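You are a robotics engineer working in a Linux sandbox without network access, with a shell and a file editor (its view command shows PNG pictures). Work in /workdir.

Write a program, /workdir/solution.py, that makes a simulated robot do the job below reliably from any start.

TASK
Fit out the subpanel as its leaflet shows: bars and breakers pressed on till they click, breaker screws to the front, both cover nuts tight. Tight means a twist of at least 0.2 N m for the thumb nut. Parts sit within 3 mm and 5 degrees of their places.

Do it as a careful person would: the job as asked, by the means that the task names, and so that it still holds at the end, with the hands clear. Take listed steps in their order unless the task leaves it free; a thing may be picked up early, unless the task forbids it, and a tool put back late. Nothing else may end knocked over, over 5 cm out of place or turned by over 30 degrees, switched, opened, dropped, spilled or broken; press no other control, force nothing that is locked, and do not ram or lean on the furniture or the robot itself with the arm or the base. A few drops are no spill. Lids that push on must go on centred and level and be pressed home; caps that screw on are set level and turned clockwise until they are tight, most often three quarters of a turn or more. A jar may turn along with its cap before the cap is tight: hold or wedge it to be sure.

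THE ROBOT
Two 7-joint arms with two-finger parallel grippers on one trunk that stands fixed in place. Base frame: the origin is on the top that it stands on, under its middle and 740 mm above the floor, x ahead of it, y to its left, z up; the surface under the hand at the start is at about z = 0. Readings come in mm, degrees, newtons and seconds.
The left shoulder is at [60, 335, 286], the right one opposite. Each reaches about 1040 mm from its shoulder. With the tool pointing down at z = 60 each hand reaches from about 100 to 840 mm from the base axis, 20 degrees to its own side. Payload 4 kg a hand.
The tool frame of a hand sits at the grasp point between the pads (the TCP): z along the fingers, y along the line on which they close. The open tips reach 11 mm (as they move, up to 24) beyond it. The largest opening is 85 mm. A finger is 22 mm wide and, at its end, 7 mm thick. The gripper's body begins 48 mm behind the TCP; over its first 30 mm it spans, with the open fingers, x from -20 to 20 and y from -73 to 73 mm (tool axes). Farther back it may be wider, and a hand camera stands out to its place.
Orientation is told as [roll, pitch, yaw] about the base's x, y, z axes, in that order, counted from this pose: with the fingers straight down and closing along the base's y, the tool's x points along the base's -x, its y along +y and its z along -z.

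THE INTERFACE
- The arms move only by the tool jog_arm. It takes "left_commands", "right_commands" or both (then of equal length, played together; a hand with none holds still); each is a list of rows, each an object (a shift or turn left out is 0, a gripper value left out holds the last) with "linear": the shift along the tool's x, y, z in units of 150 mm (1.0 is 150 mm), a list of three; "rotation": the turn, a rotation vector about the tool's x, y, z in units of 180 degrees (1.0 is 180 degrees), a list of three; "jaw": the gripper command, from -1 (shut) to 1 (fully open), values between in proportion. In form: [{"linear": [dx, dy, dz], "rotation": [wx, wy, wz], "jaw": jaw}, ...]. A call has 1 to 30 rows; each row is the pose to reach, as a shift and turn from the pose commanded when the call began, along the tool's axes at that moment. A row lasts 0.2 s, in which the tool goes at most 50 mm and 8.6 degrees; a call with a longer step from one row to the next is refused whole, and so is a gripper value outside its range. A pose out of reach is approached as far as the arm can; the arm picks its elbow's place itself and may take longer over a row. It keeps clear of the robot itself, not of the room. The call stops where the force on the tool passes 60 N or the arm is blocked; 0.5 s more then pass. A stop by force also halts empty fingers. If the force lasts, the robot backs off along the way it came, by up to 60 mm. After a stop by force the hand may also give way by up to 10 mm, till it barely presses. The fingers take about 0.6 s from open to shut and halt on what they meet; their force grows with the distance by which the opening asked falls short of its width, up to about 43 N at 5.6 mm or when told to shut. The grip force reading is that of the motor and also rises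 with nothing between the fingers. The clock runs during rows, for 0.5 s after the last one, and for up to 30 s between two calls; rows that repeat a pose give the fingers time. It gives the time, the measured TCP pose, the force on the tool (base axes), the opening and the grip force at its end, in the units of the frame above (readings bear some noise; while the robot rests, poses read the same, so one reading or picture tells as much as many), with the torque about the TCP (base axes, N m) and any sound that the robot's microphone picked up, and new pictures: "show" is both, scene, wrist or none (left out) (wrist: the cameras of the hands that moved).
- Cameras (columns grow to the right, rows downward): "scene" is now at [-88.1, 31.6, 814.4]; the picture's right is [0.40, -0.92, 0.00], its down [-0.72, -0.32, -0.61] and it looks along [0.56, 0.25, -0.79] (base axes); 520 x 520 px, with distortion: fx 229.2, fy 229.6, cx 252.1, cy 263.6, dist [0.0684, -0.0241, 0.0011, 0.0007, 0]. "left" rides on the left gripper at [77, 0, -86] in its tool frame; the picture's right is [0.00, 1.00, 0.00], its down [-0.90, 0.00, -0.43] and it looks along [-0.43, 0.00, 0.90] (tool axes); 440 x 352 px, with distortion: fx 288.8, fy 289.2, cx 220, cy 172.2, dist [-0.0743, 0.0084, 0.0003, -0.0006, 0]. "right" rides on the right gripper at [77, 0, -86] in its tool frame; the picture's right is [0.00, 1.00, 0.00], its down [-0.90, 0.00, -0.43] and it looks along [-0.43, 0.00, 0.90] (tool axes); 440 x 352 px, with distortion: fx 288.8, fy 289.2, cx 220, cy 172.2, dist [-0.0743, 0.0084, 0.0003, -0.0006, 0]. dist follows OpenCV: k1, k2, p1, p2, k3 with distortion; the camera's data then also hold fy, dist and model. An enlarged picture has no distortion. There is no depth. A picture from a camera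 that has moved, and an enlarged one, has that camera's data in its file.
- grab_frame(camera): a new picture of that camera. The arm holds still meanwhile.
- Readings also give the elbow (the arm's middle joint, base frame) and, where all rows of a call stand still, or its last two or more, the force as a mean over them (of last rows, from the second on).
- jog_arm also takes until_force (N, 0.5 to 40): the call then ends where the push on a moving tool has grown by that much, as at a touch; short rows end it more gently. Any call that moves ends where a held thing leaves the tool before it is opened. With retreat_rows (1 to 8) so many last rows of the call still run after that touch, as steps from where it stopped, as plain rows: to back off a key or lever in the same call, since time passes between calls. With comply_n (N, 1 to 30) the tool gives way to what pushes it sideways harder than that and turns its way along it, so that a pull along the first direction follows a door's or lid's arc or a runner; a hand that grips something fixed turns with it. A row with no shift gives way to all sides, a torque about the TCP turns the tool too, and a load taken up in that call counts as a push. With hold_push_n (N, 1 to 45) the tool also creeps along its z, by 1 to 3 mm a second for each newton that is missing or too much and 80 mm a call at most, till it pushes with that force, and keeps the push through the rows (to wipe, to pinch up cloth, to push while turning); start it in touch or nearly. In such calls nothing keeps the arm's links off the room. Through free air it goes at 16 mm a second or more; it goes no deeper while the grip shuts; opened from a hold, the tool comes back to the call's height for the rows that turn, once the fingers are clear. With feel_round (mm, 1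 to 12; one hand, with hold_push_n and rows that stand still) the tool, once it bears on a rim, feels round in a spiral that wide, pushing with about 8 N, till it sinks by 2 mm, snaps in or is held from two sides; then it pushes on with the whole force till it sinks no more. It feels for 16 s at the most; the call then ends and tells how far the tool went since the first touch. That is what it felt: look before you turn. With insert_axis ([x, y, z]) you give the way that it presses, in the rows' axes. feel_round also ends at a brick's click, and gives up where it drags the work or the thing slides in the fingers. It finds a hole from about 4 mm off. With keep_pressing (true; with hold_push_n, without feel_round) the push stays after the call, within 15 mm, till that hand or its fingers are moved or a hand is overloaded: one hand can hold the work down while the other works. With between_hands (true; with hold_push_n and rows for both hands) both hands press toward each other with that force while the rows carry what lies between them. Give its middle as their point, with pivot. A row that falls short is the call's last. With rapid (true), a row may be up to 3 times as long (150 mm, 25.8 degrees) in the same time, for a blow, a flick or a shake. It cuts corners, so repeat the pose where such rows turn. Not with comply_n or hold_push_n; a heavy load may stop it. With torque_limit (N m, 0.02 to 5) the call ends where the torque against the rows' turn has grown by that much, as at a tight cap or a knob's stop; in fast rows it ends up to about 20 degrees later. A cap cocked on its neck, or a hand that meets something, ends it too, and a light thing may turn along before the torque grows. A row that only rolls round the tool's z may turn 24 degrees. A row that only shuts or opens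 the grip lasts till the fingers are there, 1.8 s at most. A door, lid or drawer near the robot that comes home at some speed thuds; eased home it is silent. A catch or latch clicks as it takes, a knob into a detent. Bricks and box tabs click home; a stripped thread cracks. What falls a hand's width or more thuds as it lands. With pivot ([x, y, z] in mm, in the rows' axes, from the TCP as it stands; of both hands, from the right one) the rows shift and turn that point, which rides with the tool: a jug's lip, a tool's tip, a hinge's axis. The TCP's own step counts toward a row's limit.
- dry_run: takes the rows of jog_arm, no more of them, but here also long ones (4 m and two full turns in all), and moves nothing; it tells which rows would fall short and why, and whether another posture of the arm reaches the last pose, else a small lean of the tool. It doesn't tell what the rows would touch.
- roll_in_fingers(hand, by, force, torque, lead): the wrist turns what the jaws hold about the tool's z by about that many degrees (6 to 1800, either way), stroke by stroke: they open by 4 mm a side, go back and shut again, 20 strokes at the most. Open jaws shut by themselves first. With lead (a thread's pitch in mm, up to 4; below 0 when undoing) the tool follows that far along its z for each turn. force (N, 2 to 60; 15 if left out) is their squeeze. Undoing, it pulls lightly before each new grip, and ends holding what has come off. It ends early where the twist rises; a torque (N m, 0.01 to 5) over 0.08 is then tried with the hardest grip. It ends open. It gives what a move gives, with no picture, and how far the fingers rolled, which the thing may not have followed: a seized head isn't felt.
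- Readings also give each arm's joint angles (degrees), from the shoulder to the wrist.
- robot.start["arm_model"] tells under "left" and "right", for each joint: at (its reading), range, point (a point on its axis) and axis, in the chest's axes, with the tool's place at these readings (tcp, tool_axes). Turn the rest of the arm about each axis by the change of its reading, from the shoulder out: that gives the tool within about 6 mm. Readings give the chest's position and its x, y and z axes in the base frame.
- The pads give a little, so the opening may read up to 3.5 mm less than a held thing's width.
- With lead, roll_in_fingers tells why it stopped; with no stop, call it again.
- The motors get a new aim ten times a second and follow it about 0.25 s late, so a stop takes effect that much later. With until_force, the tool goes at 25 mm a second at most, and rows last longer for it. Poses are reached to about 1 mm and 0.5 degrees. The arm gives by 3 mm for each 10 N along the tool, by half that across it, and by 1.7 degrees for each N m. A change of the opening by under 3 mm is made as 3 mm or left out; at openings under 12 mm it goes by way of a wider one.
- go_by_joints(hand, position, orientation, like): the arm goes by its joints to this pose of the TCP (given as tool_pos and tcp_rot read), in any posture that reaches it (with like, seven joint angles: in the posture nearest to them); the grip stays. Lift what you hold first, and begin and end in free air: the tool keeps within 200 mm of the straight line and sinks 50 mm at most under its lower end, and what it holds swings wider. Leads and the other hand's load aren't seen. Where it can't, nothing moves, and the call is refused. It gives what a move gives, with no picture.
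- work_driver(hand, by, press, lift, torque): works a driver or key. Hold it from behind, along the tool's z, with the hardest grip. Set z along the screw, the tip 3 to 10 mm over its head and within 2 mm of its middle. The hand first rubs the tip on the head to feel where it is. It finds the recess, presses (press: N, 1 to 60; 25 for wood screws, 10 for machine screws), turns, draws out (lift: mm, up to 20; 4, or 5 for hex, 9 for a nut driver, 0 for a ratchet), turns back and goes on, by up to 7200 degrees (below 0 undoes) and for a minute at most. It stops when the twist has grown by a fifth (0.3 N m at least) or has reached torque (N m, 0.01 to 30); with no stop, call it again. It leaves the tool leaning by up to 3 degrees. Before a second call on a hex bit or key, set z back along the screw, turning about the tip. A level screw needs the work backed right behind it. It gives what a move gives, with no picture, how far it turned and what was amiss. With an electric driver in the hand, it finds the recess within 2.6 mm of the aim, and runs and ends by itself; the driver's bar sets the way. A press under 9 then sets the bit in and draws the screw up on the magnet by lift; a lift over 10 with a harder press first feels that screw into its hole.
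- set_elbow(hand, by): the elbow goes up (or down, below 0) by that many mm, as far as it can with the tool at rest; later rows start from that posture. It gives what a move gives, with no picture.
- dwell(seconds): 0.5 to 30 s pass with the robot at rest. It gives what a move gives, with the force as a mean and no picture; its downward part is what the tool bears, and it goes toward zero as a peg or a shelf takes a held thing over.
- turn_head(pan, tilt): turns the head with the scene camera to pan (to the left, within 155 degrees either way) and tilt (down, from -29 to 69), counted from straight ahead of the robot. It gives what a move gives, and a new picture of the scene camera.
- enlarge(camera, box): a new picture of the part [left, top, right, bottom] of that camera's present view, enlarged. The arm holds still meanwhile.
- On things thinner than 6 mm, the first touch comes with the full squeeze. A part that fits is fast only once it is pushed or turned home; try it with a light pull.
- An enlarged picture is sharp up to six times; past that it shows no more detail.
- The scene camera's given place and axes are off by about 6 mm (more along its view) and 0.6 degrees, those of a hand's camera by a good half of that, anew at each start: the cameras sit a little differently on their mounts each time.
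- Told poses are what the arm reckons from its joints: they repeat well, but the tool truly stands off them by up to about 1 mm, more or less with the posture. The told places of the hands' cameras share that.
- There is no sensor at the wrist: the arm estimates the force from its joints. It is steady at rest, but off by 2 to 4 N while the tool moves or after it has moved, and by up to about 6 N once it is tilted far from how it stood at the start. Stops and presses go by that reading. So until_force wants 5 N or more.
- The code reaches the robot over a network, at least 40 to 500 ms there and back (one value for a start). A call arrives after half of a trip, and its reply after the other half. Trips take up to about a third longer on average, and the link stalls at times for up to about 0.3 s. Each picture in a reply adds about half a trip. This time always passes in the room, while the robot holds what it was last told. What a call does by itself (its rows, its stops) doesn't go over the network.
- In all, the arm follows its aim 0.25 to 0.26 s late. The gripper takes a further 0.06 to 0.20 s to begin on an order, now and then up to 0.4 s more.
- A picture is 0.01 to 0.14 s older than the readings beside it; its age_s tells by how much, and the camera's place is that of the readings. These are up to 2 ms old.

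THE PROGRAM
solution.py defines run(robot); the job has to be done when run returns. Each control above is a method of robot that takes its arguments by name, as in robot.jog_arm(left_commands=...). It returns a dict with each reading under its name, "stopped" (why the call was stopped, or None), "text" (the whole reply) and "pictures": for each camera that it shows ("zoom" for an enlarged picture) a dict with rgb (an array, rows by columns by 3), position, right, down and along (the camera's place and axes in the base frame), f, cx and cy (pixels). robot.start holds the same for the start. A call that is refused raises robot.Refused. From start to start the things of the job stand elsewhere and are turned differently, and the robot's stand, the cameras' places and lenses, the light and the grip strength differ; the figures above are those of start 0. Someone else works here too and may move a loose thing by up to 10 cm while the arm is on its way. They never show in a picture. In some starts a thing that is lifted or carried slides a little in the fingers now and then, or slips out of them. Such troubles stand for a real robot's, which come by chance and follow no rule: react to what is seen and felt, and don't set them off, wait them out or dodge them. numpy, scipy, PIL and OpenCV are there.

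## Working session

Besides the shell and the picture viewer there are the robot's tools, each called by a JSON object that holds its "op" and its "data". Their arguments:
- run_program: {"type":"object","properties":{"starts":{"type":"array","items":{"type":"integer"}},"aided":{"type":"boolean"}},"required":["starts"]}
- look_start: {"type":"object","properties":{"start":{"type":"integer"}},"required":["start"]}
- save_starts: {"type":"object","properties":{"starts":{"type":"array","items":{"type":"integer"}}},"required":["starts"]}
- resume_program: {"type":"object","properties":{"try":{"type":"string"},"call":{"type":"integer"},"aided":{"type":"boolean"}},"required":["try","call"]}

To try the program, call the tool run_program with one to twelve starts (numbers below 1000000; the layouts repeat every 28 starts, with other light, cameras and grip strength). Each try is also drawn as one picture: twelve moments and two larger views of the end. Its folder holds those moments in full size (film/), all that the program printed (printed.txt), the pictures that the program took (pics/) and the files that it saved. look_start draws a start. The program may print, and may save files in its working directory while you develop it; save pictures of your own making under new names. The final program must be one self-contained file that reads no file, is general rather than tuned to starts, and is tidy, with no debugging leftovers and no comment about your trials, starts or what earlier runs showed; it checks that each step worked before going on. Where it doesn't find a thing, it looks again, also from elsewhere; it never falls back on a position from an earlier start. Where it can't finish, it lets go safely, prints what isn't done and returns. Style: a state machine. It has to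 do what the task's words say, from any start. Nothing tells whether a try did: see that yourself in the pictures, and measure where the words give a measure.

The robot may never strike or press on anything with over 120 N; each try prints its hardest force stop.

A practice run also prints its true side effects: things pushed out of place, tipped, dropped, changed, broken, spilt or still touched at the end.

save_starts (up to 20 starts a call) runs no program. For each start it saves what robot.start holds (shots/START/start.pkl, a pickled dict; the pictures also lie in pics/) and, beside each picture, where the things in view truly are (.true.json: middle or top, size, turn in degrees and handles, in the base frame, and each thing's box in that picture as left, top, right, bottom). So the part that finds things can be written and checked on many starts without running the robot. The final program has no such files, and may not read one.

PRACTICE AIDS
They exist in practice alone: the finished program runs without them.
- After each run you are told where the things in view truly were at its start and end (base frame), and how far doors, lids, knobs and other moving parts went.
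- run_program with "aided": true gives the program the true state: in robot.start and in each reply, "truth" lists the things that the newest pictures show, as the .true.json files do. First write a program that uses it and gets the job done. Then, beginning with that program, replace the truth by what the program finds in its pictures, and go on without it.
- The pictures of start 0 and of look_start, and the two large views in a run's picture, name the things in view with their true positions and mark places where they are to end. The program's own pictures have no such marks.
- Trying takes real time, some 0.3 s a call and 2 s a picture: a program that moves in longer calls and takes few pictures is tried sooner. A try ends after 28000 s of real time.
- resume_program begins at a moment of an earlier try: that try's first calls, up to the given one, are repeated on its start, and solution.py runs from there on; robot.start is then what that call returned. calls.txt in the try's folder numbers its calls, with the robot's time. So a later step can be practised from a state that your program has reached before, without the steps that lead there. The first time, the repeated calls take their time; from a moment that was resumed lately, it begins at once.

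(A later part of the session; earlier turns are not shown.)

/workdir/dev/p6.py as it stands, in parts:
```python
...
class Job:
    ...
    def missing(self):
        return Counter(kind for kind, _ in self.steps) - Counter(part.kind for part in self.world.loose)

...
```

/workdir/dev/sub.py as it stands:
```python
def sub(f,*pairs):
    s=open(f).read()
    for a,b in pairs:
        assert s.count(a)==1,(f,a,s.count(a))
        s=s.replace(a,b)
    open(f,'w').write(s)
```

```bash
cd /workdir; cat dev/p5.py
```

```text
# ---------------------------------------------------------------- planning

FAR = 10.0            # gaps are told up to this size
TIGHT = 2.2           # least gap that a grasp may leave to other things
GONE, SEEN, SURE = 0.35, 0.48, 0.58  # how well a part must match a picture
LEAFLET_SLOPE = 0.33  # how far a standing leaflet leans back for each mm of height

# lean: most that the hand may lean when it fits the part; aside: most that it may hold it off its middle;
# entry: height over the seat where the guides begin; guided: height below which it is surely between them;
# rest: height where it comes to rest without turning; push: the hardest that it is pressed
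Fitting = namedtuple('Fitting', 'lean aside entry guided rest push clicks')
FITTING = {'grommet': Fitting(31, 6, 28, 22, 0, 45, False), 'bar': Fitting(21, 12, 9, 6, 0, 51, True),
           'breaker': Fitting(31, 5, 9.6, 5.5, 0, 51, True), 'cover': Fitting(51, 3, 16.4, 6, 0, 12, False),
           'nut': Fitting(4, 2, 11.1, 8.6, 6, 8, False)}
Move = namedtuple('Move', 'purpose part grasp width opening goal')


def grip_sites(kind):
    """Where pads can close on a part: direction, width, the faces' half length, bottom and top, and a handicap."""
    if kind == 'grommet':
        return [(0, 12.9, 15.9, 0, 27, 0), (90, 31.9, 6.4, 0, 27, 1)]
    if kind == 'nut':
        return [(turn, 25.6, 1, 0, 16, 0) for turn in range(0, 180, 30)]
    if kind == 'cover':
        return [(0, 21.5, 1, 9.5, 23.5, 0), (-30, 21.5, 1, 9.5, 23.5, 0.9), (30, 21.5, 1, 9.5, 23.5, 0.9)]
    if FAMILY[kind] == 'bar':
        return [(0, 15.2, 55, 0, 13.1, 0), (0, 8.8, 48, 13.1, 22.1, 2)]
    half = SHAPES[kind].high[0, 0]
    corner, across = np.degrees(np.arctan2(half, 21.95)), 2 * np.hypot(half, 21.95)
    return [(0, 43.9, half, 41, 58, 0), (90, 2 * half, 30, 28, 58, 2),
            (corner, across, 1, 41, 58, 3), (-corner, across, 1, 41, 58, 3)]


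@lru_cache(None)
def grasps(kind):
    """All grasps on a kind of part, the best first: the tool's pose in the part's frame, and what tells them apart."""
    rows, origin = [], pose((0, 28 if kind == 'cover' else 0, 0))
    for turn, width, half, bottom, top, handicap in grip_sites(kind):
        face = np.stack(np.meshgrid(np.linspace(-half, half, int(half) + 2), np.linspace(bottom, top, 14)), -1).reshape(-1, 2)
        offsets = np.arange(-5, 6) * 9.0 if half > 20 else np.arange(-12, 12.1, 2)
        rises = (2.5, 11) if top - bottom > 25 else (2.5,)
        for tilt, offset, rise in product(range(-70, 71, 5), offsets, rises):
            s, c = np.sin(np.radians(tilt)), np.cos(np.radians(tilt))
            tip = np.array([offset + 9 * s, bottom + rise + 11 * abs(s)])
            touch = face[(np.abs((face - tip) @ (c, s)) < 10) & ((face - tip) @ (s, -c) < -0.5)]
            spread = np.sqrt(touch.var(0).sum()) if len(touch) > 3 else 0
            if spread < 2.3 or (half < 2 and abs(offset) > 6):
                continue
            aside = abs(touch[:, 0].mean()) + (half < 2) * abs(offset)
            cost = handicap + 0.03 * abs(tilt) + 0.05 * max(-tilt, 0) + 0.15 * aside - 0.7 * min(spread, 6) - 0.02 * rise
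            for flip in (0, 180):
                tool = origin @ flat(0, 0, turn + flip) @ pose((tip[0], 0, tip[1]), stance(0, (0, -tilt)))
                direct = handicap < 1 and aside <= FITTING[FAMILY[kind]].aside
                rows += [(cost + (play < 7), tool @ pose((0, 0, -tip_of(width))), width, play, direct) for play in (7, 4)]
    cost, tool, width, play, direct = (np.array(column) for column in zip(*sorted(rows, key=lambda row: row[0])))
    return SimpleNamespace(cost=cost, tool=tool, width=width, play=play, direct=direct)


@lru_cache(None)
def hand_points(width, opening):
    """Points over the gripper, its camera and the wrist, in the tool's frame, with the tips as far out as at a width."""
    tip, half, points = tip_of(width), opening / 2, []
    depths = [0, 5, 5.6, 36, 40, 46, 54, tip + 68, tip + 95]
    for depth in [0, 2.5, 5.6, *np.arange(9, 55, 4), *np.arange(60, tip + 95, 7)]:
        wide = np.interp(depth, depths, [11, 11, 11, 11.5, 12.5, 14, 15.5, 20, 20])
        outer = np.interp(depth, depths, [*half + np.array([7.5, 7.5, 13, 14.5, 18, 30, 35]), max(68, half + 31), 62])
        back = wide - 3.5 * (5 < depth < 38)
        inner = half * (depth < tip + 48)
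        ring = [(x, outer) for x in (-back, -back / 2, 0, back / 2, back)] + [(0, inner)]
        ring += [(x, y) for x in (-wide, wide) for y in np.arange(inner, outer - 2 * (back < wide), 7.4)]
        points += [(x, side * y, tip - depth) for x, y in ring for side in (-1, 1)]
    for z in np.arange(-85, -330, -14):
        radius = 41 if z > -135 else 49
        points += [(radius * np.cos(a), radius * np.sin(a), z) for a in np.arange(20) * np.pi / 10]
    for xs, y, zs in (((-56, -38), 18, (-77, -119)), ((58, 99), 24, (-78, -119)), ((40, 79), 46, (-138, -165))):
        points += product(np.linspace(*xs, 3), np.linspace(-y, y, 5), np.linspace(*zs, 5))
    return np.array(points, np.float32)


def outline(shape):
    """Points along the edges of a shape's solids."""
    return shape.points[::2].astype(np.float32)


def placed(poses, points):
    poses = np.asarray(poses, np.float32).reshape(-1, 4, 4)
    return points @ poses[:, :3, :3].transpose(0, 2, 1) + poses[:, None, :3, 3]


def gaps(clouds, things):
    """The least distance from each cloud of points to each thing."""
    owner, _ = low_enough = np.nonzero(clouds[..., 2] < 100)
    points, result = clouds[low_enough], np.full((len(clouds), len(things)), FAR)
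    for k, (shape, T) in enumerate(things):
        bounds = apply(T, shape.corners(FAR)).astype(np.float32)
        near = np.flatnonzero((points[:, 0] > bounds[:, 0].min()) & (points[:, 0] < bounds[:, 0].max()))
        near = near[((points[near] > bounds.min(0)) & (points[near] < bounds.max(0))).all(1)]
        local, distance = apply(inv(T), points[near]), np.full(len(near), FAR)
        for low, high in zip(shape.low, shape.high):
            if (high - low).min() > 0.6:
                distance = np.minimum(distance, np.linalg.norm(local - local.clip(low, high), axis=1))
        np.minimum.at(result[:, k], owner[near], distance)
    return result


def strain(poses):
    """How hard tool poses are on the arm: 0 is easy, infinite is out of reach."""
    wrist = poses[..., :3, 3] - 309.5 * poses[..., :3, 2] - SHOULDER
    distance = np.linalg.norm(wrist, axis=-1)
    x, z = poses[..., :3, 0], poses[..., :3, 2]
    level = x[..., :2] + z[..., :2] * (x[..., 2] / np.maximum(1 - z[..., 2], 0.1))[..., None]
    way = poses[..., :2, 3] - SHOULDER[:2]
    spin = np.abs(wrap(np.degrees(np.arctan2(level[..., 1], level[..., 0]) - np.arctan2(way[..., 1], way[..., 0]))))
    cost = np.maximum(distance - 700, 0) / 10 + np.maximum(285 - distance, 0) / 10 + spin / 120
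    return np.where((distance > 262) & (distance < 723) & (spin < 145) & (z[..., 2] < -0.3), cost, np.inf)


def hull_shape():
    """The box as things outside it have to mind it: solid, with its studs and the lugs that hold it down."""
    s = Shape()
    s.block((-165, 165), (-90, 90), (0, RIM), UNKNOWN, edges=None)
    s.block((-184, 184), (-75, 75), (0, 5), UNKNOWN, edges=None)
    for x in (-147, 147):
        s.disc(x, 45, 4, (0, 70), UNKNOWN, 0)
    return s


class World:
    """What is known to stand on the table, and the plans that follow from it."""

    HULL = hull_shape()

    def __init__(self, box):
        self.box, self.loose, self.fitted, self.avoid = box, [], [], []
        self.leaflet_foot = np.full(len(TABLE_X), -1e3)

    def things(self, but=None):
        """All that a picture can show."""
        return [(SHAPES['box'], self.box)] + self.fitted + [(p.shape, p.pose) for p in self.loose if p is not but]

    def in_box(self, points, margin=0):
        return (np.abs(apply(inv(self.box), points)[..., :2]) < (165 + margin, 90 + margin)).all(-1)

    def confirm(self, view, part):
        """Measures a part anew, or forgets it if it has gone; tells whether it was seen."""
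        others = self.things(part)
        if appearance(view, part.shape, part.pose, others)[1] < 0.55:
            return False
        seen = identify(view, part.kind, part.pose, others, part.slack)
        if seen.score > (SEEN if seen.kind == part.kind else SURE):
            part.kind, part.shape, part.pose = seen.kind, SHAPES[seen.kind], seen.pose
        elif seen.score < GONE:
            self.loose.remove(part)
        return seen.score > SEEN

    def discover(self, view, wanted, fallen=False):
        """Adds the parts that a view shows where none was known; wanted counts them by kind."""
        for kind in sorted(wanted, key=lambda k: -np.ptp(SHAPES[k].corners(), axis=0).prod()):
            guesses = [guess for pattern in patterns(kind, fallen)
                       for guess in pattern.search(view, TABLE_LOW, TABLE_HIGH, wanted[kind] + 2, self.things())]
            for _, T in sorted(guesses, key=lambda guess: -guess[0]):
                seen = identify(view, kind, T, self.things())
                part = Part(seen.kind, seen.pose)
                core = 0.7 * apply(part.pose, outline(part.shape)) + 0.3 * part.middle
                if seen.score > SURE and seen.in_sight > 0.85 and gaps(core[None], self.things()).min() > 0:
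                    self.loose.append(part)

    def note_leaflets(self, views):
        self.leaflet_foot = np.max([leaflet_foot(view, self.things()) for view in views], 0)
        for part in self.loose:
            x, y, _ = apply(part.pose, part.shape.corners()).T
            self.leaflet_foot[(TABLE_X > x.min()) & (TABLE_X < x.max()) & (self.leaflet_foot > y.min())] = y.min()

    def leaflet_gap(self, clouds):
        foot = self.leaflet_foot[((clouds[..., 0] - TABLE_X[0]) / 2).astype(int).clip(0, len(TABLE_X) - 1)]
        return (clouds[..., 1] - foot + LEAFLET_SLOPE * clouds[..., 2]).min(-1) - 3

    def room(self, clouds, others, inside=False):
        """The gap from each cloud to all that is fixed, and to each of some loose parts."""
        fixed = [(SHAPES['box'] if inside else self.HULL, self.box)] + self.fitted
        table = gaps(clouds, fixed + [(p.shape, p.pose) for p in others])
        least = np.minimum(table[:, :len(fixed)].min(1), self.leaflet_gap(clouds))
        return np.where(clouds[..., 2].min(1) > 1.2, least, 0), table[:, len(fixed):]

    def hand_room(self, tools, widths, openings, others, inside=False):
        fixed, loose = np.zeros(len(tools)), np.zeros((len(tools), len(others)))
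        for width, opening in set(zip(widths, openings)):
            chosen = np.flatnonzero((widths == width) & (openings == opening))
            for rows in np.array_split(chosen, len(chosen) // 300 + 1):
                fixed[rows], loose[rows] = self.room(placed(tools[rows], hand_points(width, opening)), others, inside)
        return fixed, loose

    def outward(self, point):
        """The level direction that leads away from the box's nearest wall."""
        local = apply(inv(self.box), point)[:2]
        axis = np.argmax(np.abs(local) - (165, 90))
        return self.box[:3, axis] * np.sign(local[axis])

    def escape(self, part):
        """The sideways shift that a part needs before it can rise past the box and all that juts out from it."""
        if self.in_box(part.middle, 3):
            return np.zeros(3)
        sweep = placed([raised(part.pose, z) for z in range(10, 60, 8)], outline(part.shape))
        gap = gaps(sweep.reshape(1, -1, 3), [(self.HULL, self.box)] + self.fitted).min()
        return self.outward(part.middle) * (7 if gap < 0.5 else max(3 - gap, 0))

    def seated(self, kind, seat, grasp):
        """Of the poses in which a part sits right, the one that asks least spin of the hand."""
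        goal, period = self.box @ seat, PERIOD.get(kind, 360)
        spin = spin_and_lean(goal @ grasp)[0]
        return goal @ flat(0, 0, wrap(spin, period) - spin)

    def can_fit(self, kind, seat, tools, widths, least=1.3):
        """Which grasps let the hand take a part right into its seat and open there."""
        ends = np.array([self.seated(kind, seat, tool) @ tool for tool in tools])
        upright = -ends[:, 2, 2] > np.cos(np.radians(FITTING[FAMILY[kind]].lean + 6 * (least < 1)))
        able = upright & np.isfinite(strain(ends) + strain(raised(ends, 70)))
        for play in (0, 4.5):
            able[able] = self.hand_room(ends[able], widths[able], widths[able] + 2 * play, [], True)[0] >= least
        return able

    def direct_grasps(self, kind, seat):
        table = grasps(kind)
        able = table.direct & (-table.tool[:, 2, 2] > np.cos(np.radians(FITTING[FAMILY[kind]].lean)))
        able[able] = self.can_fit(kind, seat, table.tool[able], table.width[able])
        return able

    def pick_options(self, part, allowed=None):
        """Grasps that the arm can reach and the fixed things leave free: index, cost, gap to each other loose part."""
        table, others = grasps(part.kind), [p for p in self.loose if p is not part]
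        tools = part.pose @ table.tool
        cost = table.cost + np.maximum(strain(tools), strain(raised(tools, 90 - tools[:, 2, 3].min().clip(20, 50))))
        for failed in part.failed:
            cost += 3 * (np.abs(table.tool - failed)[:, :3, :3].max((1, 2)) < 0.2)
        able = np.isfinite(cost) & (np.abs(tools[:, 2, 1]) < 0.45) & (True if allowed is None else allowed)
        index = np.flatnonzero(able)[np.argsort(cost[able])][:1500]
        width, opening = table.width[index], table.width[index] + 2 * table.play[index]
        inside, escape = self.in_box(part.middle, 3), self.escape(part)
        fixed, loose = self.hand_room(tools[index], width, opening, others, inside)
        if escape.any():
            loose = np.minimum(loose, self.hand_room(pose(escape) @ tools[index], width, width, others)[1])
        free = fixed >= TIGHT
        cost = cost[index] + 12 / np.minimum(fixed, loose.min(1, initial=FAR)).clip(TIGHT, FAR)
        order = np.flatnonzero(free)[np.argsort(cost[free])]
        return index[order], cost[order], loose[order], others

    def move(self, purpose, part, index, goal):
        table = grasps(part.kind)
        return Move(purpose, part, table.tool[index], table.width[index], table.width[index] + 2 * table.play[index], goal)

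    def free_places(self, part):
        """Upright poses beside the box where a part has room and a plain grasp on it is free, with a cost for each."""
        others, table = [p for p in self.loose if p is not part], grasps(part.kind)
        spots = [(x, y) for x in range(-200, 271, 18) for y in range(-135, 217, 18) if abs(x) > 180 or abs(y) > 105]
        places = np.array([self.box @ flat(x, y, yaw) for x, y in spots for yaw in (0, -45, 45, -90, 90)])
        for spot in self.avoid:
            places = places[np.linalg.norm(places[:, :2, 3] - spot[:2], axis=1) > 45]
        plain = np.flatnonzero(table.direct & (table.play == 7) & (table.tool[:, 0, 0] > 0.99))[0]
        tools = places @ table.tool[plain]
        cost = np.maximum(strain(tools), strain(raised(tools, 60)))
        places, cost = places[np.isfinite(cost)], cost[np.isfinite(cost)]
        for points in (outline(part.shape) + (0, 0, 2), apply(table.tool[plain], hand_points(table.width[plain], table.width[plain] + 14))):
            fixed, loose = self.room(placed(places, points.astype(np.float32)), others)
            gap = np.minimum(fixed, loose.min(1, initial=FAR))
            places, cost = places[gap > 5], cost[gap > 5] + 20 / gap[gap > 5]
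        return places, cost + np.abs(wrap(np.degrees(np.arctan2(places[:, 1, 0], places[:, 0, 0])) - yaw_of(self.box))) / 60

    def put_down(self, part, grasp, width, places, cost):
        """The best of some places to set down a part that is held so, or None."""
        tools, others = places @ grasp, [p for p in self.loose if p is not part]
        cost = cost + np.maximum(strain(tools), strain(raised(tools, 80)))
        index = np.flatnonzero(np.isfinite(cost))
        widths = np.full(len(index), width)
        fixed, loose = self.hand_room(tools[index], widths, widths + 12, others)
        gap = np.minimum(fixed, loose.min(1, initial=FAR))
        index, gap = index[gap > 3], gap[gap > 3]
        return places[index[np.argmin(cost[index] + 20 / gap)]] if len(index) else None

    def restage(self, part, away_from=None):
        """A move that stands a part where it can be grasped well, or out of another part's way."""
        index, _, loose, _ = self.pick_options(part)
        index, table, tried = index[loose.min(1, initial=FAR) >= TIGHT], grasps(part.kind), []
        if not len(index):
            return None
        places, cost = self.free_places(part)
        if away_from is None:
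            cost = cost + np.linalg.norm(places[:, :3, 3] - part.middle, axis=1) / 250
        else:
            cost = cost - np.linalg.norm(places[:, :3, 3] - away_from.middle, axis=1).clip(0, 330) / 40
        for k in index:
            if len(tried) < 12 and all(np.abs(table.tool[k] - tool)[:3, :3].max() > 0.15 for tool in tried):
                tried.append(table.tool[k])
                goal = self.put_down(part, table.tool[k], table.width[k], places, cost)
                if goal is not None:
                    return self.move('set down', part, k, goal)
        return None

    def drag_options(self, part):
        """Ways to draw a low part away from the box with shut fingers: tool poses, shift, gap to each other loose part."""
        others, way = [p for p in self.loose if p is not part], self.outward(part.middle)
        gap = gaps(placed(part.pose, outline(part.shape) + (0, 0, 8)), [(self.HULL, self.box)]).min()
        middle = np.abs(apply(inv(self.box), part.middle)[:2]) - (165, 90)
        shift = way * max(54 - middle.max(), 12 - gap, 8)
        top = apply(part.pose, part.shape.corners())[:, 2].max()
        along = np.cross((0, 0, 1), way)
        spots = [part.middle + along * u + way * v for u in (0, -10, 10, -20, 20, -30, 30) for v in (0, 3, 6)]
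        tools = np.array([pose((x, y, top + tip_of(0)), stance(spin)) for x, y, _ in spots
                          for spin in np.degrees(np.arctan2(way[1], way[0])) + np.array([0, 180])])
        tools = tools[np.isfinite(strain(tools) + strain(raised(tools, 70)))]
        steps = [pose(shift * k) for k in np.linspace(0, 1, 5)]
        hands = np.concatenate([placed(step @ tools, hand_points(0, 0)) for step in steps], 1)
        fixed, loose = self.room(hands, others)
        body = np.concatenate([placed(step @ part.pose, outline(part.shape)) for step in steps[1:]], 1)
        loose = np.minimum(loose, gaps(body, [(p.shape, p.pose) for p in others]))
        return tools[fixed >= TIGHT], shift, loose[fixed >= TIGHT], others

    def make_way(self, part, wanted, depth=3):
        """A move that helps a part that can't be grasped: one that takes a neighbour off, or draws it from the wall."""
        _, cost, loose, others = self.pick_options(part)
        if not len(cost) and FAMILY[part.kind] in ('bar', 'grommet', 'nut') and not self.in_box(part.middle):
            tools, shift, loose, others = self.drag_options(part)
            cost, free = np.arange(len(tools)) / 20, loose.min(1, initial=FAR) >= TIGHT
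            if free.any():
                return Move('drag', part, inv(part.pose) @ tools[free][0], 0, 0, pose(shift) @ part.pose)
        blocked = loose < TIGHT
        for pattern in list(dict.fromkeys(map(tuple, blocked[np.argsort(cost + 10 * blocked.sum(1))])))[:4]:
            for blocker in (p for p, in_way in zip(others, pattern) if in_way and p.kind != 'cover' and p is not wanted):
                move = self.restage(blocker, wanted) or (depth > 1 and self.make_way(blocker, wanted, depth - 1))
                if move:
                    return move
        return None

    def plan(self, kind, seat):
        """The next move toward fitting a part of some kind, or None."""
        parts = sorted((p for p in self.loose if p.kind == kind), key=lambda p: np.linalg.norm(p.middle - SHOULDER))
        direct, table = self.direct_grasps(kind, seat), grasps(kind)
        for part in parts:
            index, _, loose, _ = self.pick_options(part, direct)
            for k in index[loose.min(1, initial=FAR) >= TIGHT][:1]:
                return self.move('fit', part, k, self.seated(kind, seat, table.tool[k]))
        moves = chain((self.restage(p) for p in parts if kind != 'cover'), (self.make_way(p, p) for p in parts))
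        return next(filter(None, moves), None)
```

```bash
cd /workdir; cat dev/p6.py dev/d1.py; cat dev/off.py dev/sub.py dev/t10.py
```

```text
# ---------------------------------------------------------------- the job

CLEAR = 93.0   # height above all that stands on the table or in the box
PATIENCE = 9   # troubles and extra moves allowed for one step

# Where the camera looks, from how far, and the hand's spin and tilt
LOOKOUTS = [((480, 320, 0), 340, 0, 25), ((260, 260, 0), 420, 0, 0), ((660, 300, 0), 340, 0, 25),
            ((800, 250, 0), 350, 0, 25), ((960, 260, 0), 350, 0, 40)]
CLOSE_LOOKOUTS = [((x, y, 0), 250, 0, tilt) for y in (385, 160)
                  for x, tilt in ((400, 15), (530, 25), (660, 25), (780, 25), (890, 35), (990, 52))]
SIDE_LOOKOUTS = [((x, 330, 0), 280, 70, 0) for x in (400, 550, 700)] + [((250, 330, 0), 330, 0, -10)]
SIDES_OF_BOX = [(300, 80, 0), (290, 0, 45), (250, 0, 0), (290, -60, 0)]

# How a part may have moved in the fingers: shifts and turns about the pads, in the tool's axes
SLIDES = [pose(at) for at in ((0, 0, 5), (0, 0, 10), (6, 0, 0), (-6, 0, 0))]
SLIDES += [pose(turn=turn) for turn in ((0, 10, 0), (0, -10, 0), (0, 22, 0), (0, -22, 0), (0, 0, 20), (0, 0, -20))]
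IN_HAND = (4, 1.5, 4, 1.5, 4, 1.5)
NUDGES = [(0, 0, 0), (0, 0, 0), (1.3, 0, 0), (-1.3, 0, 0), (0, 1.3, 0), (0, -1.3, 0)]


class Job:
    """The state machine: each state is a method that returns the next one."""

    def __init__(self, robot):
        self.arm, self.world, self.steps = Arm(robot), None, leaflet()
        self.move = self.held = self.goal = self.lost_at = None
        self.checked, self.effort, self.attempt = [], 0, 0

    def run(self):
        state = self.prepare
        while state:
            try:
                state = state()
            except Trouble as trouble:
                print(f'Trouble in {state.__name__}: {trouble}')
                self.effort += 1
                state = self.recover if self.effort < PATIENCE else self.give_up if self.effort < PATIENCE + 4 else None
        print('Not done: ' + ', '.join(kind for kind, _ in self.steps) if self.steps else 'The subpanel is fitted out.')

    # ------------------------------------------------------------ helpers

    def above(self, T, mind_leaflets=True):
        """The pose over T in which the hand and its load pass over everything."""
        cloud = hand_points(0, FULL_OPENING)
        if self.held is not None:
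            cloud = np.vstack([cloud, apply(self.held, self.move.part.shape.corners())])
        T = raised(T, max(CLEAR - apply(T, cloud)[:, 2].min(), 0))
        if self.world and mind_leaflets:
            T = pose((0, max(4 - self.world.leaflet_gap(apply(T, cloud)), 0), 0)) @ T
        return T

    def rise(self):
        top = self.above(self.arm.aim, False)
        if top[2, 3] > self.arm.aim[2, 3] + 3:
            self.arm.go(top, step=20)

    def travel(self, target, opening=None):
        """Takes the hand over everything to the pose above a target."""
        arm, end = self.arm, self.above(target, False)
        self.rise()
        path = [self.above(T) for T in arm.line(arm.aim, end, 35)[:-1]]
        for _ in range(2):
            arm.go(*path, end, opening=opening)
            if np.abs(arm.tool - end)[:3, 3].max() < 4 and np.abs(turn_of(inv(end) @ arm.tool)).max() < 3:
                return
            arm.aim, path = arm.tool, []
        raise Trouble('the arm fell short of its aim')

    def gaze(self, point, distance, spin, tilt, points=None):
        self.travel(self.arm.gazing(np.asarray(point, float), distance, spin, tilt), FULL_OPENING)
        self.arm.call('dwell', seconds=0.5)
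        return self.arm.look(points)

    def missing(self):
        return Counter(kind for kind, _ in self.steps) - Counter(part.kind for part in self.world.loose)

    def take_in(self, view, fallen=False):
        for part in list(self.world.loose):
            self.world.confirm(view, part)
        self.world.discover(view, self.missing(), fallen)

    def measure_held(self, view, slides=()):
        """Finds how the part sits in the fingers."""
        arm, move = self.arm, self.move
        pads = arm.tool @ pose((0, 0, tip_of(move.width) - 7))
        starts = [pads @ slide @ inv(pads) @ arm.tool @ self.held for slide in (np.eye(4), *slides)]
        first, *others = (measure(view, move.part.kind, T, self.world.things(), IN_HAND, frame=pads) for T in starts)
        seen = max([first._replace(score=first.score + 0.05)] + others, key=lambda s: s.score)
        if seen.score > GONE:
            self.held = inv(arm.tool) @ seen.pose

    def holds(self):
        return self.held is not None and abs(self.arm.opening - self.move.width) < 6

    def let_go(self, play):
        """Eases off, opens the fingers a little and tells where that left the part."""
        arm = self.arm
        arm.go(arm.tool)
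        left_at, self.held = arm.tool @ self.held, None
        arm.grip(self.move.width + 2 * play)
        return left_at

    def step_done(self):
        self.world.fitted.append((self.move.part.shape, self.world.box @ self.steps.pop(0)[1]))
        self.effort = 0
        return self.choose

    # ------------------------------------------------------------ finding things

    def prepare(self):
        self.arm.park_right_arm()
        self.arm.unwind()
        return self.find_box

    def find_box(self):
        """Finds the box, and uses it to learn how the camera sits on the hand."""
        for lookout in [((560, 250, 0), 400, 0, 25)] + LOOKOUTS:
            view = self.gaze(*lookout)
            for _, box in Pattern('box').search(view, TABLE_LOW, TABLE_HIGH, 1):
                middle, corners = apply(box, (0, 0, 20)), apply(box, SHAPES['box'].corners(5))
                result = calibrate([self.gaze(middle, *side, corners) for side in SIDES_OF_BOX], box)
                if result:
                    self.arm.mount, self.world = result[0], World(result[1])
                    return self.survey
        raise Trouble("the box wasn't found")

    def survey(self):
        views = [self.gaze(*lookout) for lookout in LOOKOUTS]
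        for view in views:
            self.take_in(view)
        self.world.note_leaflets(views)
        return self.search

    def search(self):
        """Looks from more and more places till every part that is still needed has been found."""
        lookouts = [(lookout, False) for lookout in CLOSE_LOOKOUTS]
        if self.lost_at is not None:
            lookouts = sorted(((lookout, True) for lookout in LOOKOUTS + CLOSE_LOOKOUTS),
                              key=lambda entry: np.linalg.norm(entry[0][0] - self.lost_at) - entry[0][1])
        for lookout, fallen in lookouts + [(lookout, True) for lookout in SIDE_LOOKOUTS]:
            if self.missing():
                self.take_in(self.gaze(*lookout), fallen)
        self.checked = []
        return self.choose

    # ------------------------------------------------------------ picking up

    def choose(self):
        if not self.steps:
            return self.finish
        self.move = self.world.plan(*self.steps[0])
        if self.move is None:
            self.effort += 2
            self.lost_at = self.world.box[:3, 3]
            raise Trouble(f'no {self.steps[0][0]} was found that can be grasped')
        if self.move.part not in self.checked:
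            return self.inspect
        self.checked = []
        return self.drag if self.move.purpose == 'drag' else self.grasp

    def inspect(self):
        """Looks at the chosen part and its neighbours from close by."""
        part, world = self.move.part, self.world
        self.travel(part.pose @ self.move.grasp, FULL_OPENING)
        view = self.arm.look(apply(part.pose, part.shape.corners(50)))
        if not world.confirm(view, part):
            self.lost_at, world.loose = part.middle, [p for p in world.loose if p is not part]
            raise Trouble(f"the {part.kind} isn't where it was")
        for other in [p for p in world.loose if p is not part]:
            world.confirm(view, other)
        self.checked.append(part)
        return self.search if self.missing() and self.lost_at is None else self.choose

    def grasp(self):
        arm, move, part = self.arm, self.move, self.move.part
        target, pads = part.pose @ move.grasp, (0, 0, tip_of(move.width))
        self.travel(target, move.opening)
        arm.trim(self.above(target, False), pads, 0.9)
        if arm.shift((0, 0, target[2, 3] - arm.tool[2, 3]), 5, touch=8) and arm.tool[2, 3] > target[2, 3] + 2:
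            part.failed.append(move.grasp)
            raise Trouble(f'the fingers met something on the way to the {part.kind}')
        arm.trim(target, pads, 0.9)
        view = arm.look(apply(part.pose, part.shape.corners(6)))
        seen = measure(view, part.kind, part.pose, self.world.things(part), part.slack)
        if seen.in_sight > 0.25:
            moved = np.linalg.norm(apply(seen.pose @ move.grasp, pads) - apply(target, pads))
            if seen.score < GONE or moved > 3:
                raise Trouble(f'the {part.kind} has moved')
            part.pose = seen.pose
        self.held = inv(arm.tool) @ part.pose
        arm.grip(0)
        if not self.holds():
            self.held = None
            part.failed.append(move.grasp)
            raise Trouble(f'the fingers missed the {part.kind}')
        self.world.loose.remove(part)
        return self.carry

    def drag(self):
        """Draws a part away from the wall under the finger tips."""
        arm, move, part = self.arm, self.move, self.move.part
        start, self.effort = part.pose @ move.grasp, self.effort + 1
        self.travel(start, 0)
        arm.go(raised(start, -5), step=4, touch=6)
        if abs(arm.tool[2, 3] - start[2, 3]) > 3.5:
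            raise Trouble(f'the finger tips missed the {part.kind}')
        arm.shift((0, 0, -2.5), 3)
        arm.shift((move.goal - part.pose)[:3, 3], 2)
        part.pose = move.goal
        return self.choose

    def carry(self):
        arm, move = self.arm, self.move
        escape, self.attempt = self.world.escape(move.part), 0
        arm.shift((0, 0, 2), 2)
        if escape.any():
            arm.shift(escape, 2)
        self.travel(move.goal @ inv(self.held))
        self.measure_held(arm.look(apply(arm.tool @ self.held, move.part.shape.corners(15))), SLIDES)
        if not self.holds():
            raise Trouble(f'the {move.part.kind} has slipped')
        return self.align if move.purpose == 'fit' else self.set_down

    # ------------------------------------------------------------ putting down and fitting

    def set_down(self):
        """Stands the part on a free place of the table."""
        arm, world, move, part = self.arm, self.world, self.move, self.move.part
        self.effort += 1
        wanted = move.goal if move.purpose == 'set down' else part.pose
        goal = None
        if part.kind != 'cover':
            places, cost = world.free_places(part)
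            cost += np.linalg.norm((places - wanted)[:, :2], axis=(1, 2)) / 20
            goal = world.put_down(part, inv(self.held), move.width, places, cost)
        goal = wanted if goal is None else goal
        target = goal @ inv(self.held)
        self.travel(target)
        arm.go(raised(target, -4), step=4, touch=6)
        if arm.tool[2, 3] > target[2, 3] + 5 and self.effort < PATIENCE:
            world.avoid.append(goal[:3, 3])
            raise Trouble(f'the {part.kind} met something on its way down')
        self.let_go(6)
        part.pose, part.failed = goal, []
        world.loose.append(part)
        return self.choose if self.effort < PATIENCE else self.give_up

    def align(self):
        """Holds the part just over its seat, and measures both in one picture."""
        arm, world, part = self.arm, self.world, self.move.part
        (kind, seat), fitting = self.steps[0], FITTING[FAMILY[part.kind]]
        if not world.can_fit(kind, seat, inv(self.held)[None], np.array([self.move.width]), 0.5)[0]:
            raise Trouble(f'the {kind} sits badly in the fingers')
        goal = world.seated(kind, seat, inv(self.held))
        aside = pose(-4 * world.box[:3, 0] * (kind in CAPS))
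        hover = aside @ raised(goal @ inv(self.held), fitting.entry + 5)
        if not self.attempt:
            self.travel(hover)
        if arm.go(hover, step=5, touch=8):
            arm.shift((0, 0, 3), 3)
        view = arm.look(np.vstack([apply(arm.tool @ self.held, part.shape.corners(8)), apply(goal, part.shape.corners(22))]))
        self.measure_held(view, SLIDES * bool(self.attempt))
        others = world.things()[1:] + [(part.shape, arm.tool @ self.held)]
        box, support = fit(SHAPES['box'], world.box, [view], others, (2, 2, 0.4, 0.15, 0.15, 0.15), (2.5, 1.5, 1, 0.7),
                           pose(goal[:3, 3]))
        self.goal = pose(NUDGES[self.attempt]) @ (box @ inv(world.box) if support > 0.4 else np.eye(4)) @ goal
        target = raised(self.goal @ inv(self.held), fitting.entry + 3)
        if not arm.go(target, step=3, touch=8):
            arm.trim(target, self.held[:3, 3], 0.45)
        return self.insert

    def insert(self):
        """Lowers the part into its guides and presses it home."""
        arm, kind = self.arm, self.move.part.kind
        fitting, unloaded, clicks = FITTING[FAMILY[kind]], arm.force[2], arm.clicks

        def height():
            return (arm.tool @ self.held - self.goal)[2, 3]

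        def home():
            return arm.clicks > clicks if fitting.clicks else height() < fitting.rest + 1 and push > 0.3 * fitting.push

        arm.shift((0, 0, fitting.rest - height() - 3), 4, touch=8)
        for _ in range(12):
            push = arm.force[2] - unloaded
            limit = min(fitting.push, 51 if height() < fitting.guided else 18)
            if home() or push > limit or height() < fitting.rest - 5:
                break
            depth = np.clip((limit + 4 - push) / 3.2, 1.5, 8)
            outward = unit((arm.tool[:3, 3] - SHOULDER) * (1, 1, 0))
            arm.shift(depth * (0.12 * outward - (0, 0, 1)), 2)
        if height() < fitting.rest + 2.5 and (home() or not fitting.clicks):
            return self.tighten if kind == 'nut' else self.release
        self.attempt += 1
        arm.go(arm.tool)
        arm.shift((0, 0, fitting.entry + 5 - height()), 4)
        if self.attempt == len(NUDGES) or not self.holds():
            raise Trouble(f"the {kind} won't go home")
        return self.align

    def release(self):
        self.let_go(4.5)
        self.rise()
        return self.step_done if FITTING[FAMILY[self.move.part.kind]].clicks else self.verify

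    def tighten(self):
        """Turns the nut down its stud till the twist rises."""
        arm, fitting = self.arm, FITTING['nut']
        self.let_go(6)
        centred = pose(self.goal[:3, 3] + (0, 0, fitting.rest + 5 + tip_of(self.move.width)), stance(0))
        arm.go(centred, touch=8)
        arm.trim(centred, within=0.5)
        for _ in range(5):
            stopped = arm.call('roll_in_fingers', hand='left', by=1800, force=15, lead=1.0, torque=0.45)
            arm.aim = arm.tool
            if stopped:
                break
        self.rise()
        arm.unwind()
        if not stopped or 'rose to the torque' not in stopped:
            raise Trouble("the nut didn't come tight")
        return self.verify

    def verify(self):
        """Checks in a picture that the part has stayed in its seat."""
        arm, part = self.arm, self.move.part
        self.travel(self.arm.aim, FULL_OPENING)
        view = arm.look(apply(self.goal, part.shape.corners(20)))
        seen = max((measure(view, part.kind, raised(self.goal, z), self.world.things(), (1, 1, 5, 2, 2, 2))
                    for z in (0, 5)), key=lambda s: s.score)
        if seen.score > SEEN and np.linalg.norm((seen.pose - self.goal)[:3, 3]) > 2.8:
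            part.pose = seen.pose
            self.world.loose.append(part)
            raise Trouble(f"the {part.kind} isn't in its seat")
        return self.step_done

    # ------------------------------------------------------------ mending and ending

    def recover(self):
        """Gets clear, puts down what is held, and looks afresh."""
        arm = self.arm
        arm.aim = arm.tool
        if self.held is not None and not self.holds():
            self.lost_at, self.held = apply(arm.tool @ self.held, (0, 0, 0)) * (1, 1, 0), None
        self.rise()
        self.checked = []
        if self.held is not None:
            return self.set_down
        return self.search if self.world else self.find_box

    def give_up(self):
        self.arm.aim = self.arm.tool
        if self.holds():
            self.rise()
            return self.set_down
        self.held = None
        return self.finish

    def finish(self):
        """Takes the open hand up and away from the work."""
        self.rise()
        self.arm.go(raised(self.arm.aim, max(260 - self.arm.aim[2, 3], 0)), opening=FULL_OPENING)


def run(robot):
    Job(robot).run()


# ================================================================ development logging
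import pickle, time as _time
np.set_printoptions(suppress=True,linewidth=220,precision=1)
LOG=open('log.txt','w'); DEV=SimpleNamespace(n=0,state='',view=None,items=[],calls=0,t=0,job=None)
def L(*a): print(*a,file=LOG,flush=True)
def P(T): return f'{T[:3,3].round(1)}{turn_of(T).round(1)}'
def KIND(s): return next((k for k in SHAPES if SHAPES[k] is s),'?')
def _flush():
    v=DEV.view
    if v is None: return
    k=1.5; im=cv2.resize(v.rgb.clip(0,255).astype(np.uint8),None,fx=k,fy=k,interpolation=cv2.INTER_CUBIC)
    for kind,T in DEV.items[-14:]:
        p=v.project(apply(T,SHAPES[kind].points)); d,_=cast([(SHAPES[kind],T)]+v.hand,v.origin,v.rays(p))
        for q in p[(d>np.linalg.norm(apply(T,SHAPES[kind].points)-v.origin,axis=1)-.5)&v.shows(p)]: cv2.circle(im,tuple(np.int32(((q+.5)*k-.5)*8)),5,(0,255,0),-1,cv2.LINE_AA,3)
    cv2.imwrite(v.name+'.jpg',im[...,::-1]); DEV.view=None
_look=Arm.look
def look(self,points=None):
    _flush(); v=_look(self,points); DEV.calls+=1; DEV.n+=1; v.name=f'v{DEV.n:03d}_{DEV.state}'; DEV.view,DEV.items=v,[]; j=DEV.job
    L(f'   look {v.name} f={v.focal:.0f} call {DEV.calls}')
    w=j.world
    pickle.dump(dict(view=v.__dict__|dict(hand=None,rgb=cv2.imencode('.png',v.rgb.astype(np.uint8))[1]),tool=self.tool,opening=self.opening,held=j.held,goal=j.goal,
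       move=j.move and j.move._replace(part=(j.move.part.kind,j.move.part.pose))._asdict(),nsteps=len(j.steps),
       world=w and dict(box=w.box,loose=[(p.kind,p.pose) for p in w.loose],fitted=[(KIND(s),T) for s,T in w.fitted],foot=w.leaflet_foot)),open(v.name+'.pkl','wb'))
    return v
Arm.look=look
_call=Arm.call
def call(self,name,**k):
    r=_call(self,name,**k); DEV.calls+=1; y=self.reply; DEV.t=y['time']
    extra=' | '.join(l for l in y['text'].split('\n') if l.startswith(('heard','stops','fingers','strokes')) or 'short' in l)
    s,l=spin_and_lean(self.tool)
    L(f"   {DEV.calls} t={y['time']:.0f} {name[:4]}{len(k.get('left_commands',[])) or ''}{'T' if 'until_force' in k else ''} p={self.tool[:3,3]} s={s:.0f} l={l.round()} e={(self.tool-self.aim)[:3,3]} F={self.force} w={self.opening} g={y['left_gripper_force']}",(r or '')[:110] if r and 'as was asked' not in r else 'TOUCH' if r else '',extra[:200])
    return r
Arm.call=call
_confirm=World.confirm
def confirm(self,view,part):
    T,kind=part.pose,part.kind; DEV.last=None; r=_confirm(self,view,part)
    if DEV.last and (not r or DEV.state=='inspect' and part is DEV.job.move.part or np.abs(part.pose-T).max()>2.5 or kind!=part.kind):
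        L(f'     confirm {kind} {T[:2,3]} -> {DEV.last.kind} score {DEV.last.score:.2f} sight {DEV.last.in_sight:.2f} moved {P(inv(T)@DEV.last.pose)}',r,'' if part in self.loose else 'REMOVED')
    if r and view is DEV.view: DEV.items.append((part.kind,part.pose))
    return r
World.confirm=confirm
_discover=World.discover
def discover(self,view,wanted,fallen=False):
    n=len(self.loose); t=_time.process_time(); _discover(self,view,wanted,fallen)
    L(f'     discover {view.name} {_time.process_time()-t:.1f}s wanted {sum(wanted.values())}:',[f'{p.kind} {p.pose[:3,3].round()} {yaw_of(p.pose):.0f} up{p.pose[2,2]:.1f}' for p in self.loose[n:]])
    if view is DEV.view: DEV.items+=[(p.kind,p.pose) for p in self.loose[n:]]
World.discover=discover
_measure=measure
def measure(view,kind,T,others,slack,**o):
    r=DEV.last=_measure(view,kind,T,others,slack,**o); DEV.all.append(r)
    if DEV.state in('grasp','verify'): L(f'     measure {kind} score {r.score:.2f} sight {r.in_sight:.2f} moved {P(inv(T)@r.pose)}'); DEV.items.append((kind,r.pose))
    return r
DEV.all=[]
_mh=Job.measure_held
def measure_held(self,view,slides=()):
    h=self.held; DEV.all=[]; _mh(self,view,slides)
    L(f'     held {self.move.part.kind} change {P(inv(h)@self.held)} scores {[round(r.score,2) for r in DEV.all]} sight {DEV.all[0].in_sight:.2f}'); DEV.items.append((self.move.part.kind,self.arm.tool@self.held))
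Job.measure_held=measure_held
_fit=fit
def fit(shape,T,*a,**k):
    r=_fit(shape,T,*a,**k)
    if shape is SHAPES['box']: L(f'     box support {r[1]:.2f} change {P(inv(T)@r[0])}'); DEV.items.append(('box',r[0]))
    return r
def _wrap(name):
    f=getattr(Job,name)
    def g(self):
        DEV.state,DEV.job=name,self; m=self.move
        L(f'{name} [{self.steps[0][0] if self.steps else ""} #{21-len(self.steps)}] t={DEV.t:.0f} effort={self.effort}')
        if name=='insert': L('     start',P(inv(self.goal)@self.arm.tool@self.held))
        try: r=f(self)
        except Trouble as e: L('  TROUBLE',e); print(f'[step {21-len(self.steps)} call {DEV.calls} view {DEV.n}]',end=' '); raise
        if name=='insert' and self.held is not None: L('     end',P(inv(self.goal)@self.arm.tool@self.held))
        if name=='find_box': L('     mount',P(self.arm.mount),'box',P(self.world.box))
        if name=='choose' and self.steps: m=self.move; s,l=spin_and_lean(m.part.pose@m.grasp); L(f'     plan {m.purpose} {m.part.kind} {m.part.pose[:3,3]} yaw {yaw_of(m.part.pose):.0f} w {m.width:.0f}/{m.opening:.0f} spin {s:.0f} lean {l} to {m.goal[:2,3]}')
        return r
    g.__name__=name; setattr(Job,name,g)
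for _n in 'prepare find_box survey search choose inspect grasp drag carry set_down align insert release tighten verify recover give_up finish'.split(): _wrap(_n)
def run(robot):
    t=_time.time(); DEV.calls=2
    try: Job(robot).run()
    finally: _flush(); print(f'robot time {DEV.t:.0f} real {_time.time()-t:.0f} cpu {_time.process_time():.0f} views {DEV.n} calls {DEV.calls}')
import pickle,glob,sys,time,json
for _f in sorted(glob.glob('/workdir/dev/p[0-9].py')): exec(compile(open(_f).read(),_f,'exec'))
from lib import rpy2R
def hand_of(l):
    T=pose(l['left_tool_pos'],rpy2R(l['left_tcp_rot'])); w=l['left_width']/2
    s=Shape(); tip=24.3-0.94*(57.15-np.sqrt(57.15**2-(w-4.9)**2))
    for k in (-1,1):
        s.block((-13,13),(k*(w-2),k*(w+9)),(tip-40,tip+2),UNKNOWN,edges=None)
        s.block((-20,20),(k*(w-3),k*(w+35)),(tip-75,tip-33),UNKNOWN,edges=None)
    return [(s,T)]
def load(f,mount=np.eye(4)):
    d=pickle.load(open(f,'rb')); v=View(d['pic'],mount,hand_of(d['last'])); v.d=d; return v
def overlay(v,items,k=2):
    im=cv2.resize(v.rgb.clip(0,255).astype(np.uint8),None,fx=k,fy=k,interpolation=cv2.INTER_CUBIC)
    for shape,T in items:
        e=Edges(v,shape,T,[o for o in items if o[1] is not T]+v.hand)
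        if len(e.points)<2: continue
        e.find(T,0.8)
        for p,w,m in zip(v.project(apply(T,e.points)),e.weight,e.misses(T)):
            c=(0,255,0) if (w>0 and abs(m)<0.45) else (255,0,0) if w>0 else (255,0,255)
            cv2.circle(im,tuple(np.int32(((p+.5)*k-.5)*8)),8,c,-1,cv2.LINE_AA,3)
    return im[...,::-1].copy()
np.set_printoptions(suppress=True,linewidth=160,precision=2)
def loadv(f):
    if not f.endswith('.pkl'): f=glob.glob(f+'*.pkl')[0]
    d=pickle.load(open(f,'rb')); v=View.__new__(View); v.__dict__.update(d['view']); v.rgb=cv2.imdecode(v.rgb,1).astype(np.float32)
    v.hand=[(finger_shape(d['opening']),d['tool'])]; v.d=d; return v
def world_of(v):
    d=v.d['world']; w=World(d['box']); w.loose=[Part(k,T) for k,T in d['loose']]; w.fitted=[(SHAPES[k],T) for k,T in d['fitted']]; w.leaflet_foot=d['foot']; return w
def sub(f,*pairs):
    s=open(f).read()
    for a,b in pairs:
        assert s.count(a)==1,(f,a,s.count(a))
        s=s.replace(a,b)
    open(f,'w').write(s)
from off import *
from collections import defaultdict
cal=pickle.load(open('../tmp/cal.pkl','rb')); ref=pickle.load(open('../tmp/ref.pkl','rb'))
need=Counter(k for k,_ in leaflet()); good=defaultdict(list); bad=defaultdict(list)
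_id=identify
def identify(view,kind,T,others,slack=ON_TABLE):
    r=_id(view,kind,T,others,slack)
    k,R=min(parts,key=lambda p:np.hypot(*(p[1]-r.pose)[:2,3])); e=np.hypot(*(R-r.pose)[:2,3])
    ok=k==r.kind and e<4 and abs(wrap(yaw_of(R)-yaw_of(r.pose),PERIOD.get(k,360)))<7
    if 1: (good if ok else bad)[r.kind].append((round(r.score,2),round(r.in_sight,2),s,tuple(int(x) for x in r.pose[:2,3]),k if e<30 else ''))
    return r
import off; off.identify=identify
for s in map(int,sys.argv[1:]):
    d=f'../runs/007_start{s}/'; m,box=cal[s]; parts=ref[s][1]
    w=World(box); t=time.time()
    for n in ('s3','s2','s1','s0'):
        v=load(d+n+'.pkl',m)
        for p in list(w.loose): w.confirm(v,p)
        w.discover(v,need-Counter(p.kind for p in w.loose))
    print(s,'time',round(time.time()-t,1),'missing',[(k,T[:2,3].round()) for k,T in parts if not any(p.kind==k and np.hypot(*(p.pose-T)[:2,3])<4 for p in w.loose)],
      'false',[(p.kind,p.pose[:2,3].round()) for p in w.loose if not any(p.kind==k and np.hypot(*(p.pose-T)[:2,3])<4 for k,T in parts)])
for k in need: print(k,'good',[g[:3] for g in sorted(good[k])[:6]],np.median([g[0] for g in good[k]]),'bad',sorted(bad[k])[::-1][:3])
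```

```bash
cd /workdir/dev; python - <<'E'
from sub import sub
sub('p6.py',
("""        self.checked.append(part)
        return self.search if self.missing() and self.lost_at is None else self.choose
""","""        self.checked.append(part)
        return self.choose
"""))
E
time python t10.py 0 2 6 11 13 18 19; ls ../runs/018_start0 | head -80
```

```text
0 time 16.3 missing [('grommet', array([610., 326.])), ('main', array([736., 127.]))] false []
2 time 16.7 missing [('neutral bar', array([488., 328.])), ('white', array([1021.,  228.])), ('blue', array([1011.,  135.]))] false []
6 time 15.4 missing [('blue', array([1006.,  268.]))] false []
11 time 18.9 missing [('grommet', array([644., 334.])), ('neutral bar', array([497., 320.])), ('white', array([1017.,  230.])), ('yellow', array([1010.,  400.]))] false [('neutral bar', array([497., 324.]))]
13 time 15.8 missing [('white', array([1012.,  242.]))] false []
18 time 13.1 missing [('neutral bar', array([390., 323.]))] false []
19 time 17.5 missing [('white', array([1014.,  242.])), ('yellow', array([1010.,  391.]))] false []
grommet good [(0.62, 0.98, 19), (0.66, 1.0, 18), (0.8, 1.0, 2), (0.81, 0.94, 11), (0.81, 0.98, 6), (0.81, 0.98, 6)] 0.85 bad [(0.96, 0.23, 11, (839, 156), 'yellow'), (0.83, 0.33, 18, (840, 275), 'blank'), (0.81, 0.36, 19, (633, 315), 'grommet')]
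neutral bar good [(0.49, 0.98, 2), (0.56, 0.99, 18), (0.57, 0.84, 19), (0.59, 1.0, 6), (0.59, 1.0, 6), (0.6, 1.0, 0)] 0.59 bad [(0.65, 0.76, 0, (637, 370), 'ground bar'), (0.6, 1.0, 11, (497, 324), 'neutral bar'), (0.6, 0.96, 13, (486, 358), 'neutral bar')]
ground bar good [(0.6, 0.98, 13), (0.64, 0.99, 13), (0.65, 1.0, 18), (0.65, 1.0, 18), (0.69, 1.0, 19), (0.71, 0.87, 6)] 0.725 bad [(0.63, 0.96, 11, (610, 371), 'ground bar'), (0.61, 0.91, 11, (564, 371), 'ground bar'), (0.6, 0.92, 2, (594, 353), 'ground bar')]
main good [(0.59, 0.77, 6), (0.68, 0.84, 0), (0.72, 1.0, 6), (0.76, 0.89, 2), (0.78, 1.0, 19), (0.79, 1.0, 11)] 0.77 bad [(0.52, 0.78, 6, (734, 281), 'main'), (0.51, 0.86, 18, (794, 167), 'main'), (0.51, 0.81, 19, (787, 167), 'main')]
red good [(0.68, 1.0, 6), (0.7, 1.0, 0), (0.72, 1.0, 19), (0.73, 1.0, 11), (0.73, 1.0, 18), (0.75, 1.0, 2)] 0.73 bad [(0.34, 0.86, 13, (673, 188), ''), (0.3, 0.73, 0, (673, 188), ''), (0.29, 0.76, 19, (674, 187), '')]
yellow good [(0.72, 1.0, 11), (0.73, 1.0, 19), (0.74, 1.0, 0), (0.75, 1.0, 2), (0.75, 1.0, 6), (0.76, 1.0, 6)] 0.79 bad [(0.42, 0.87, 2, (821, 184), 'yellow'), (0.39, 0.92, 0, (824, 145), 'yellow'), (0.38, 0.84, 11, (686, 186), '')]
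white good [(0.7, 0.96, 18), (0.74, 1.0, 6), (0.77, 1.0, 18), (0.78, 1.0, 19), (0.8, 1.0, 11), (0.83, 1.0, 0)] 0.83 bad [(0.45, 0.9, 11, (647, 197), ''), (0.42, 0.9, 19, (641, 196), ''), (0.41, 0.95, 2, (518, 309), '')]
blue good [(0.66, 1.0, 19), (0.7, 1.0, 6), (0.73, 1.0, 19), (0.75, 0.88, 13), (0.75, 1.0, 0), (0.76, 1.0, 18)] 0.845 bad [(0.53, 0.79, 11, (891, 171), 'blue'), (0.48, 0.94, 13, (890, 155), 'blue'), (0.48, 0.93, 2, (953, 148), 'blue')]
blank good [(0.71, 1.0, 19), (0.76, 1.0, 11), (0.76, 1.0, 13), (0.77, 1.0, 0), (0.78, 1.0, 2), (0.8, 1.0, 18)] 0.77 bad [(0.83, 0.94, 11, (912, 395), 'white'), (0.82, 0.9, 2, (919, 352), 'white'), (0.76, 0.86, 13, (913, 364), 'white')]
cover good [(0.89, 0.97, 19), (0.9, 0.96, 0), (0.9, 0.97, 6), (0.91, 0.5, 11), (0.92, 0.98, 13), (0.92, 0.99, 11)] 0.915 bad []
nut good [(0.69, 0.84, 11), (0.69, 0.99, 0), (0.72, 1.0, 19), (0.74, 1.0, 0), (0.74, 1.0, 0), (0.74, 1.0, 11)] 0.8 bad [(0.65, 0.03, 0, (825, 124), 'yellow'), (0.62, 0.71, 19, (1031, 393), 'yellow'), (0.56, 0.71, 19, (1031, 392), 'yellow')]
calls.txt
film
film.png
log.txt
printed.txt
solution.py
v001_find_box.jpg
v001_find_box.pkl
v002_find_box.jpg
v002_find_box.pkl
v003_find_box.jpg
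v003_find_box.pkl
v004_find_box.jpg
v004_find_box.pkl
v005_find_box.jpg
v005_find_box.pkl
v006_survey.jpg
v006_survey.pkl
v007_survey.jpg
v007_survey.pkl
v008_survey.jpg
v008_survey.pkl
v009_survey.jpg
v009_survey.pkl
v010_survey.jpg
v010_survey.pkl
v011_search.jpg
v011_search.pkl
v012_search.jpg
v012_search.pkl
v013_search.jpg
v013_search.pkl
v014_search.jpg
v014_search.pkl
v015_search.jpg
v015_search.pkl
v016_search.jpg
v016_search.pkl
v017_search.jpg
v017_search.pkl
v018_search.jpg
v018_search.pkl
v019_search.jpg
v019_search.pkl
v020_search.jpg
v020_search.pkl
v021_search.jpg
v021_search.pkl
v022_search.jpg
v022_search.pkl
v023_search.jpg
v023_search.pkl
v024_search.jpg
v024_search.pkl
v025_search.jpg
v025_search.pkl
v026_search.jpg
v026_search.pkl
v027_inspect.jpg
v027_inspect.pkl
v028_search.jpg
v028_search.pkl
v029_search.jpg
v029_search.pkl
v030_search.jpg
v030_search.pkl
v031_search.jpg
v031_search.pkl
v032_search.jpg
v032_search.pkl
v033_search.jpg
v033_search.pkl
v034_search.jpg
v034_search.pkl
v035_search.jpg
v035_search.pkl
v036_search.jpg
v036_search.pkl
v037_search.jpg
v037_search.pkl
real	1m54.406s
user	1m53.514s
sys	0m0.643s
```

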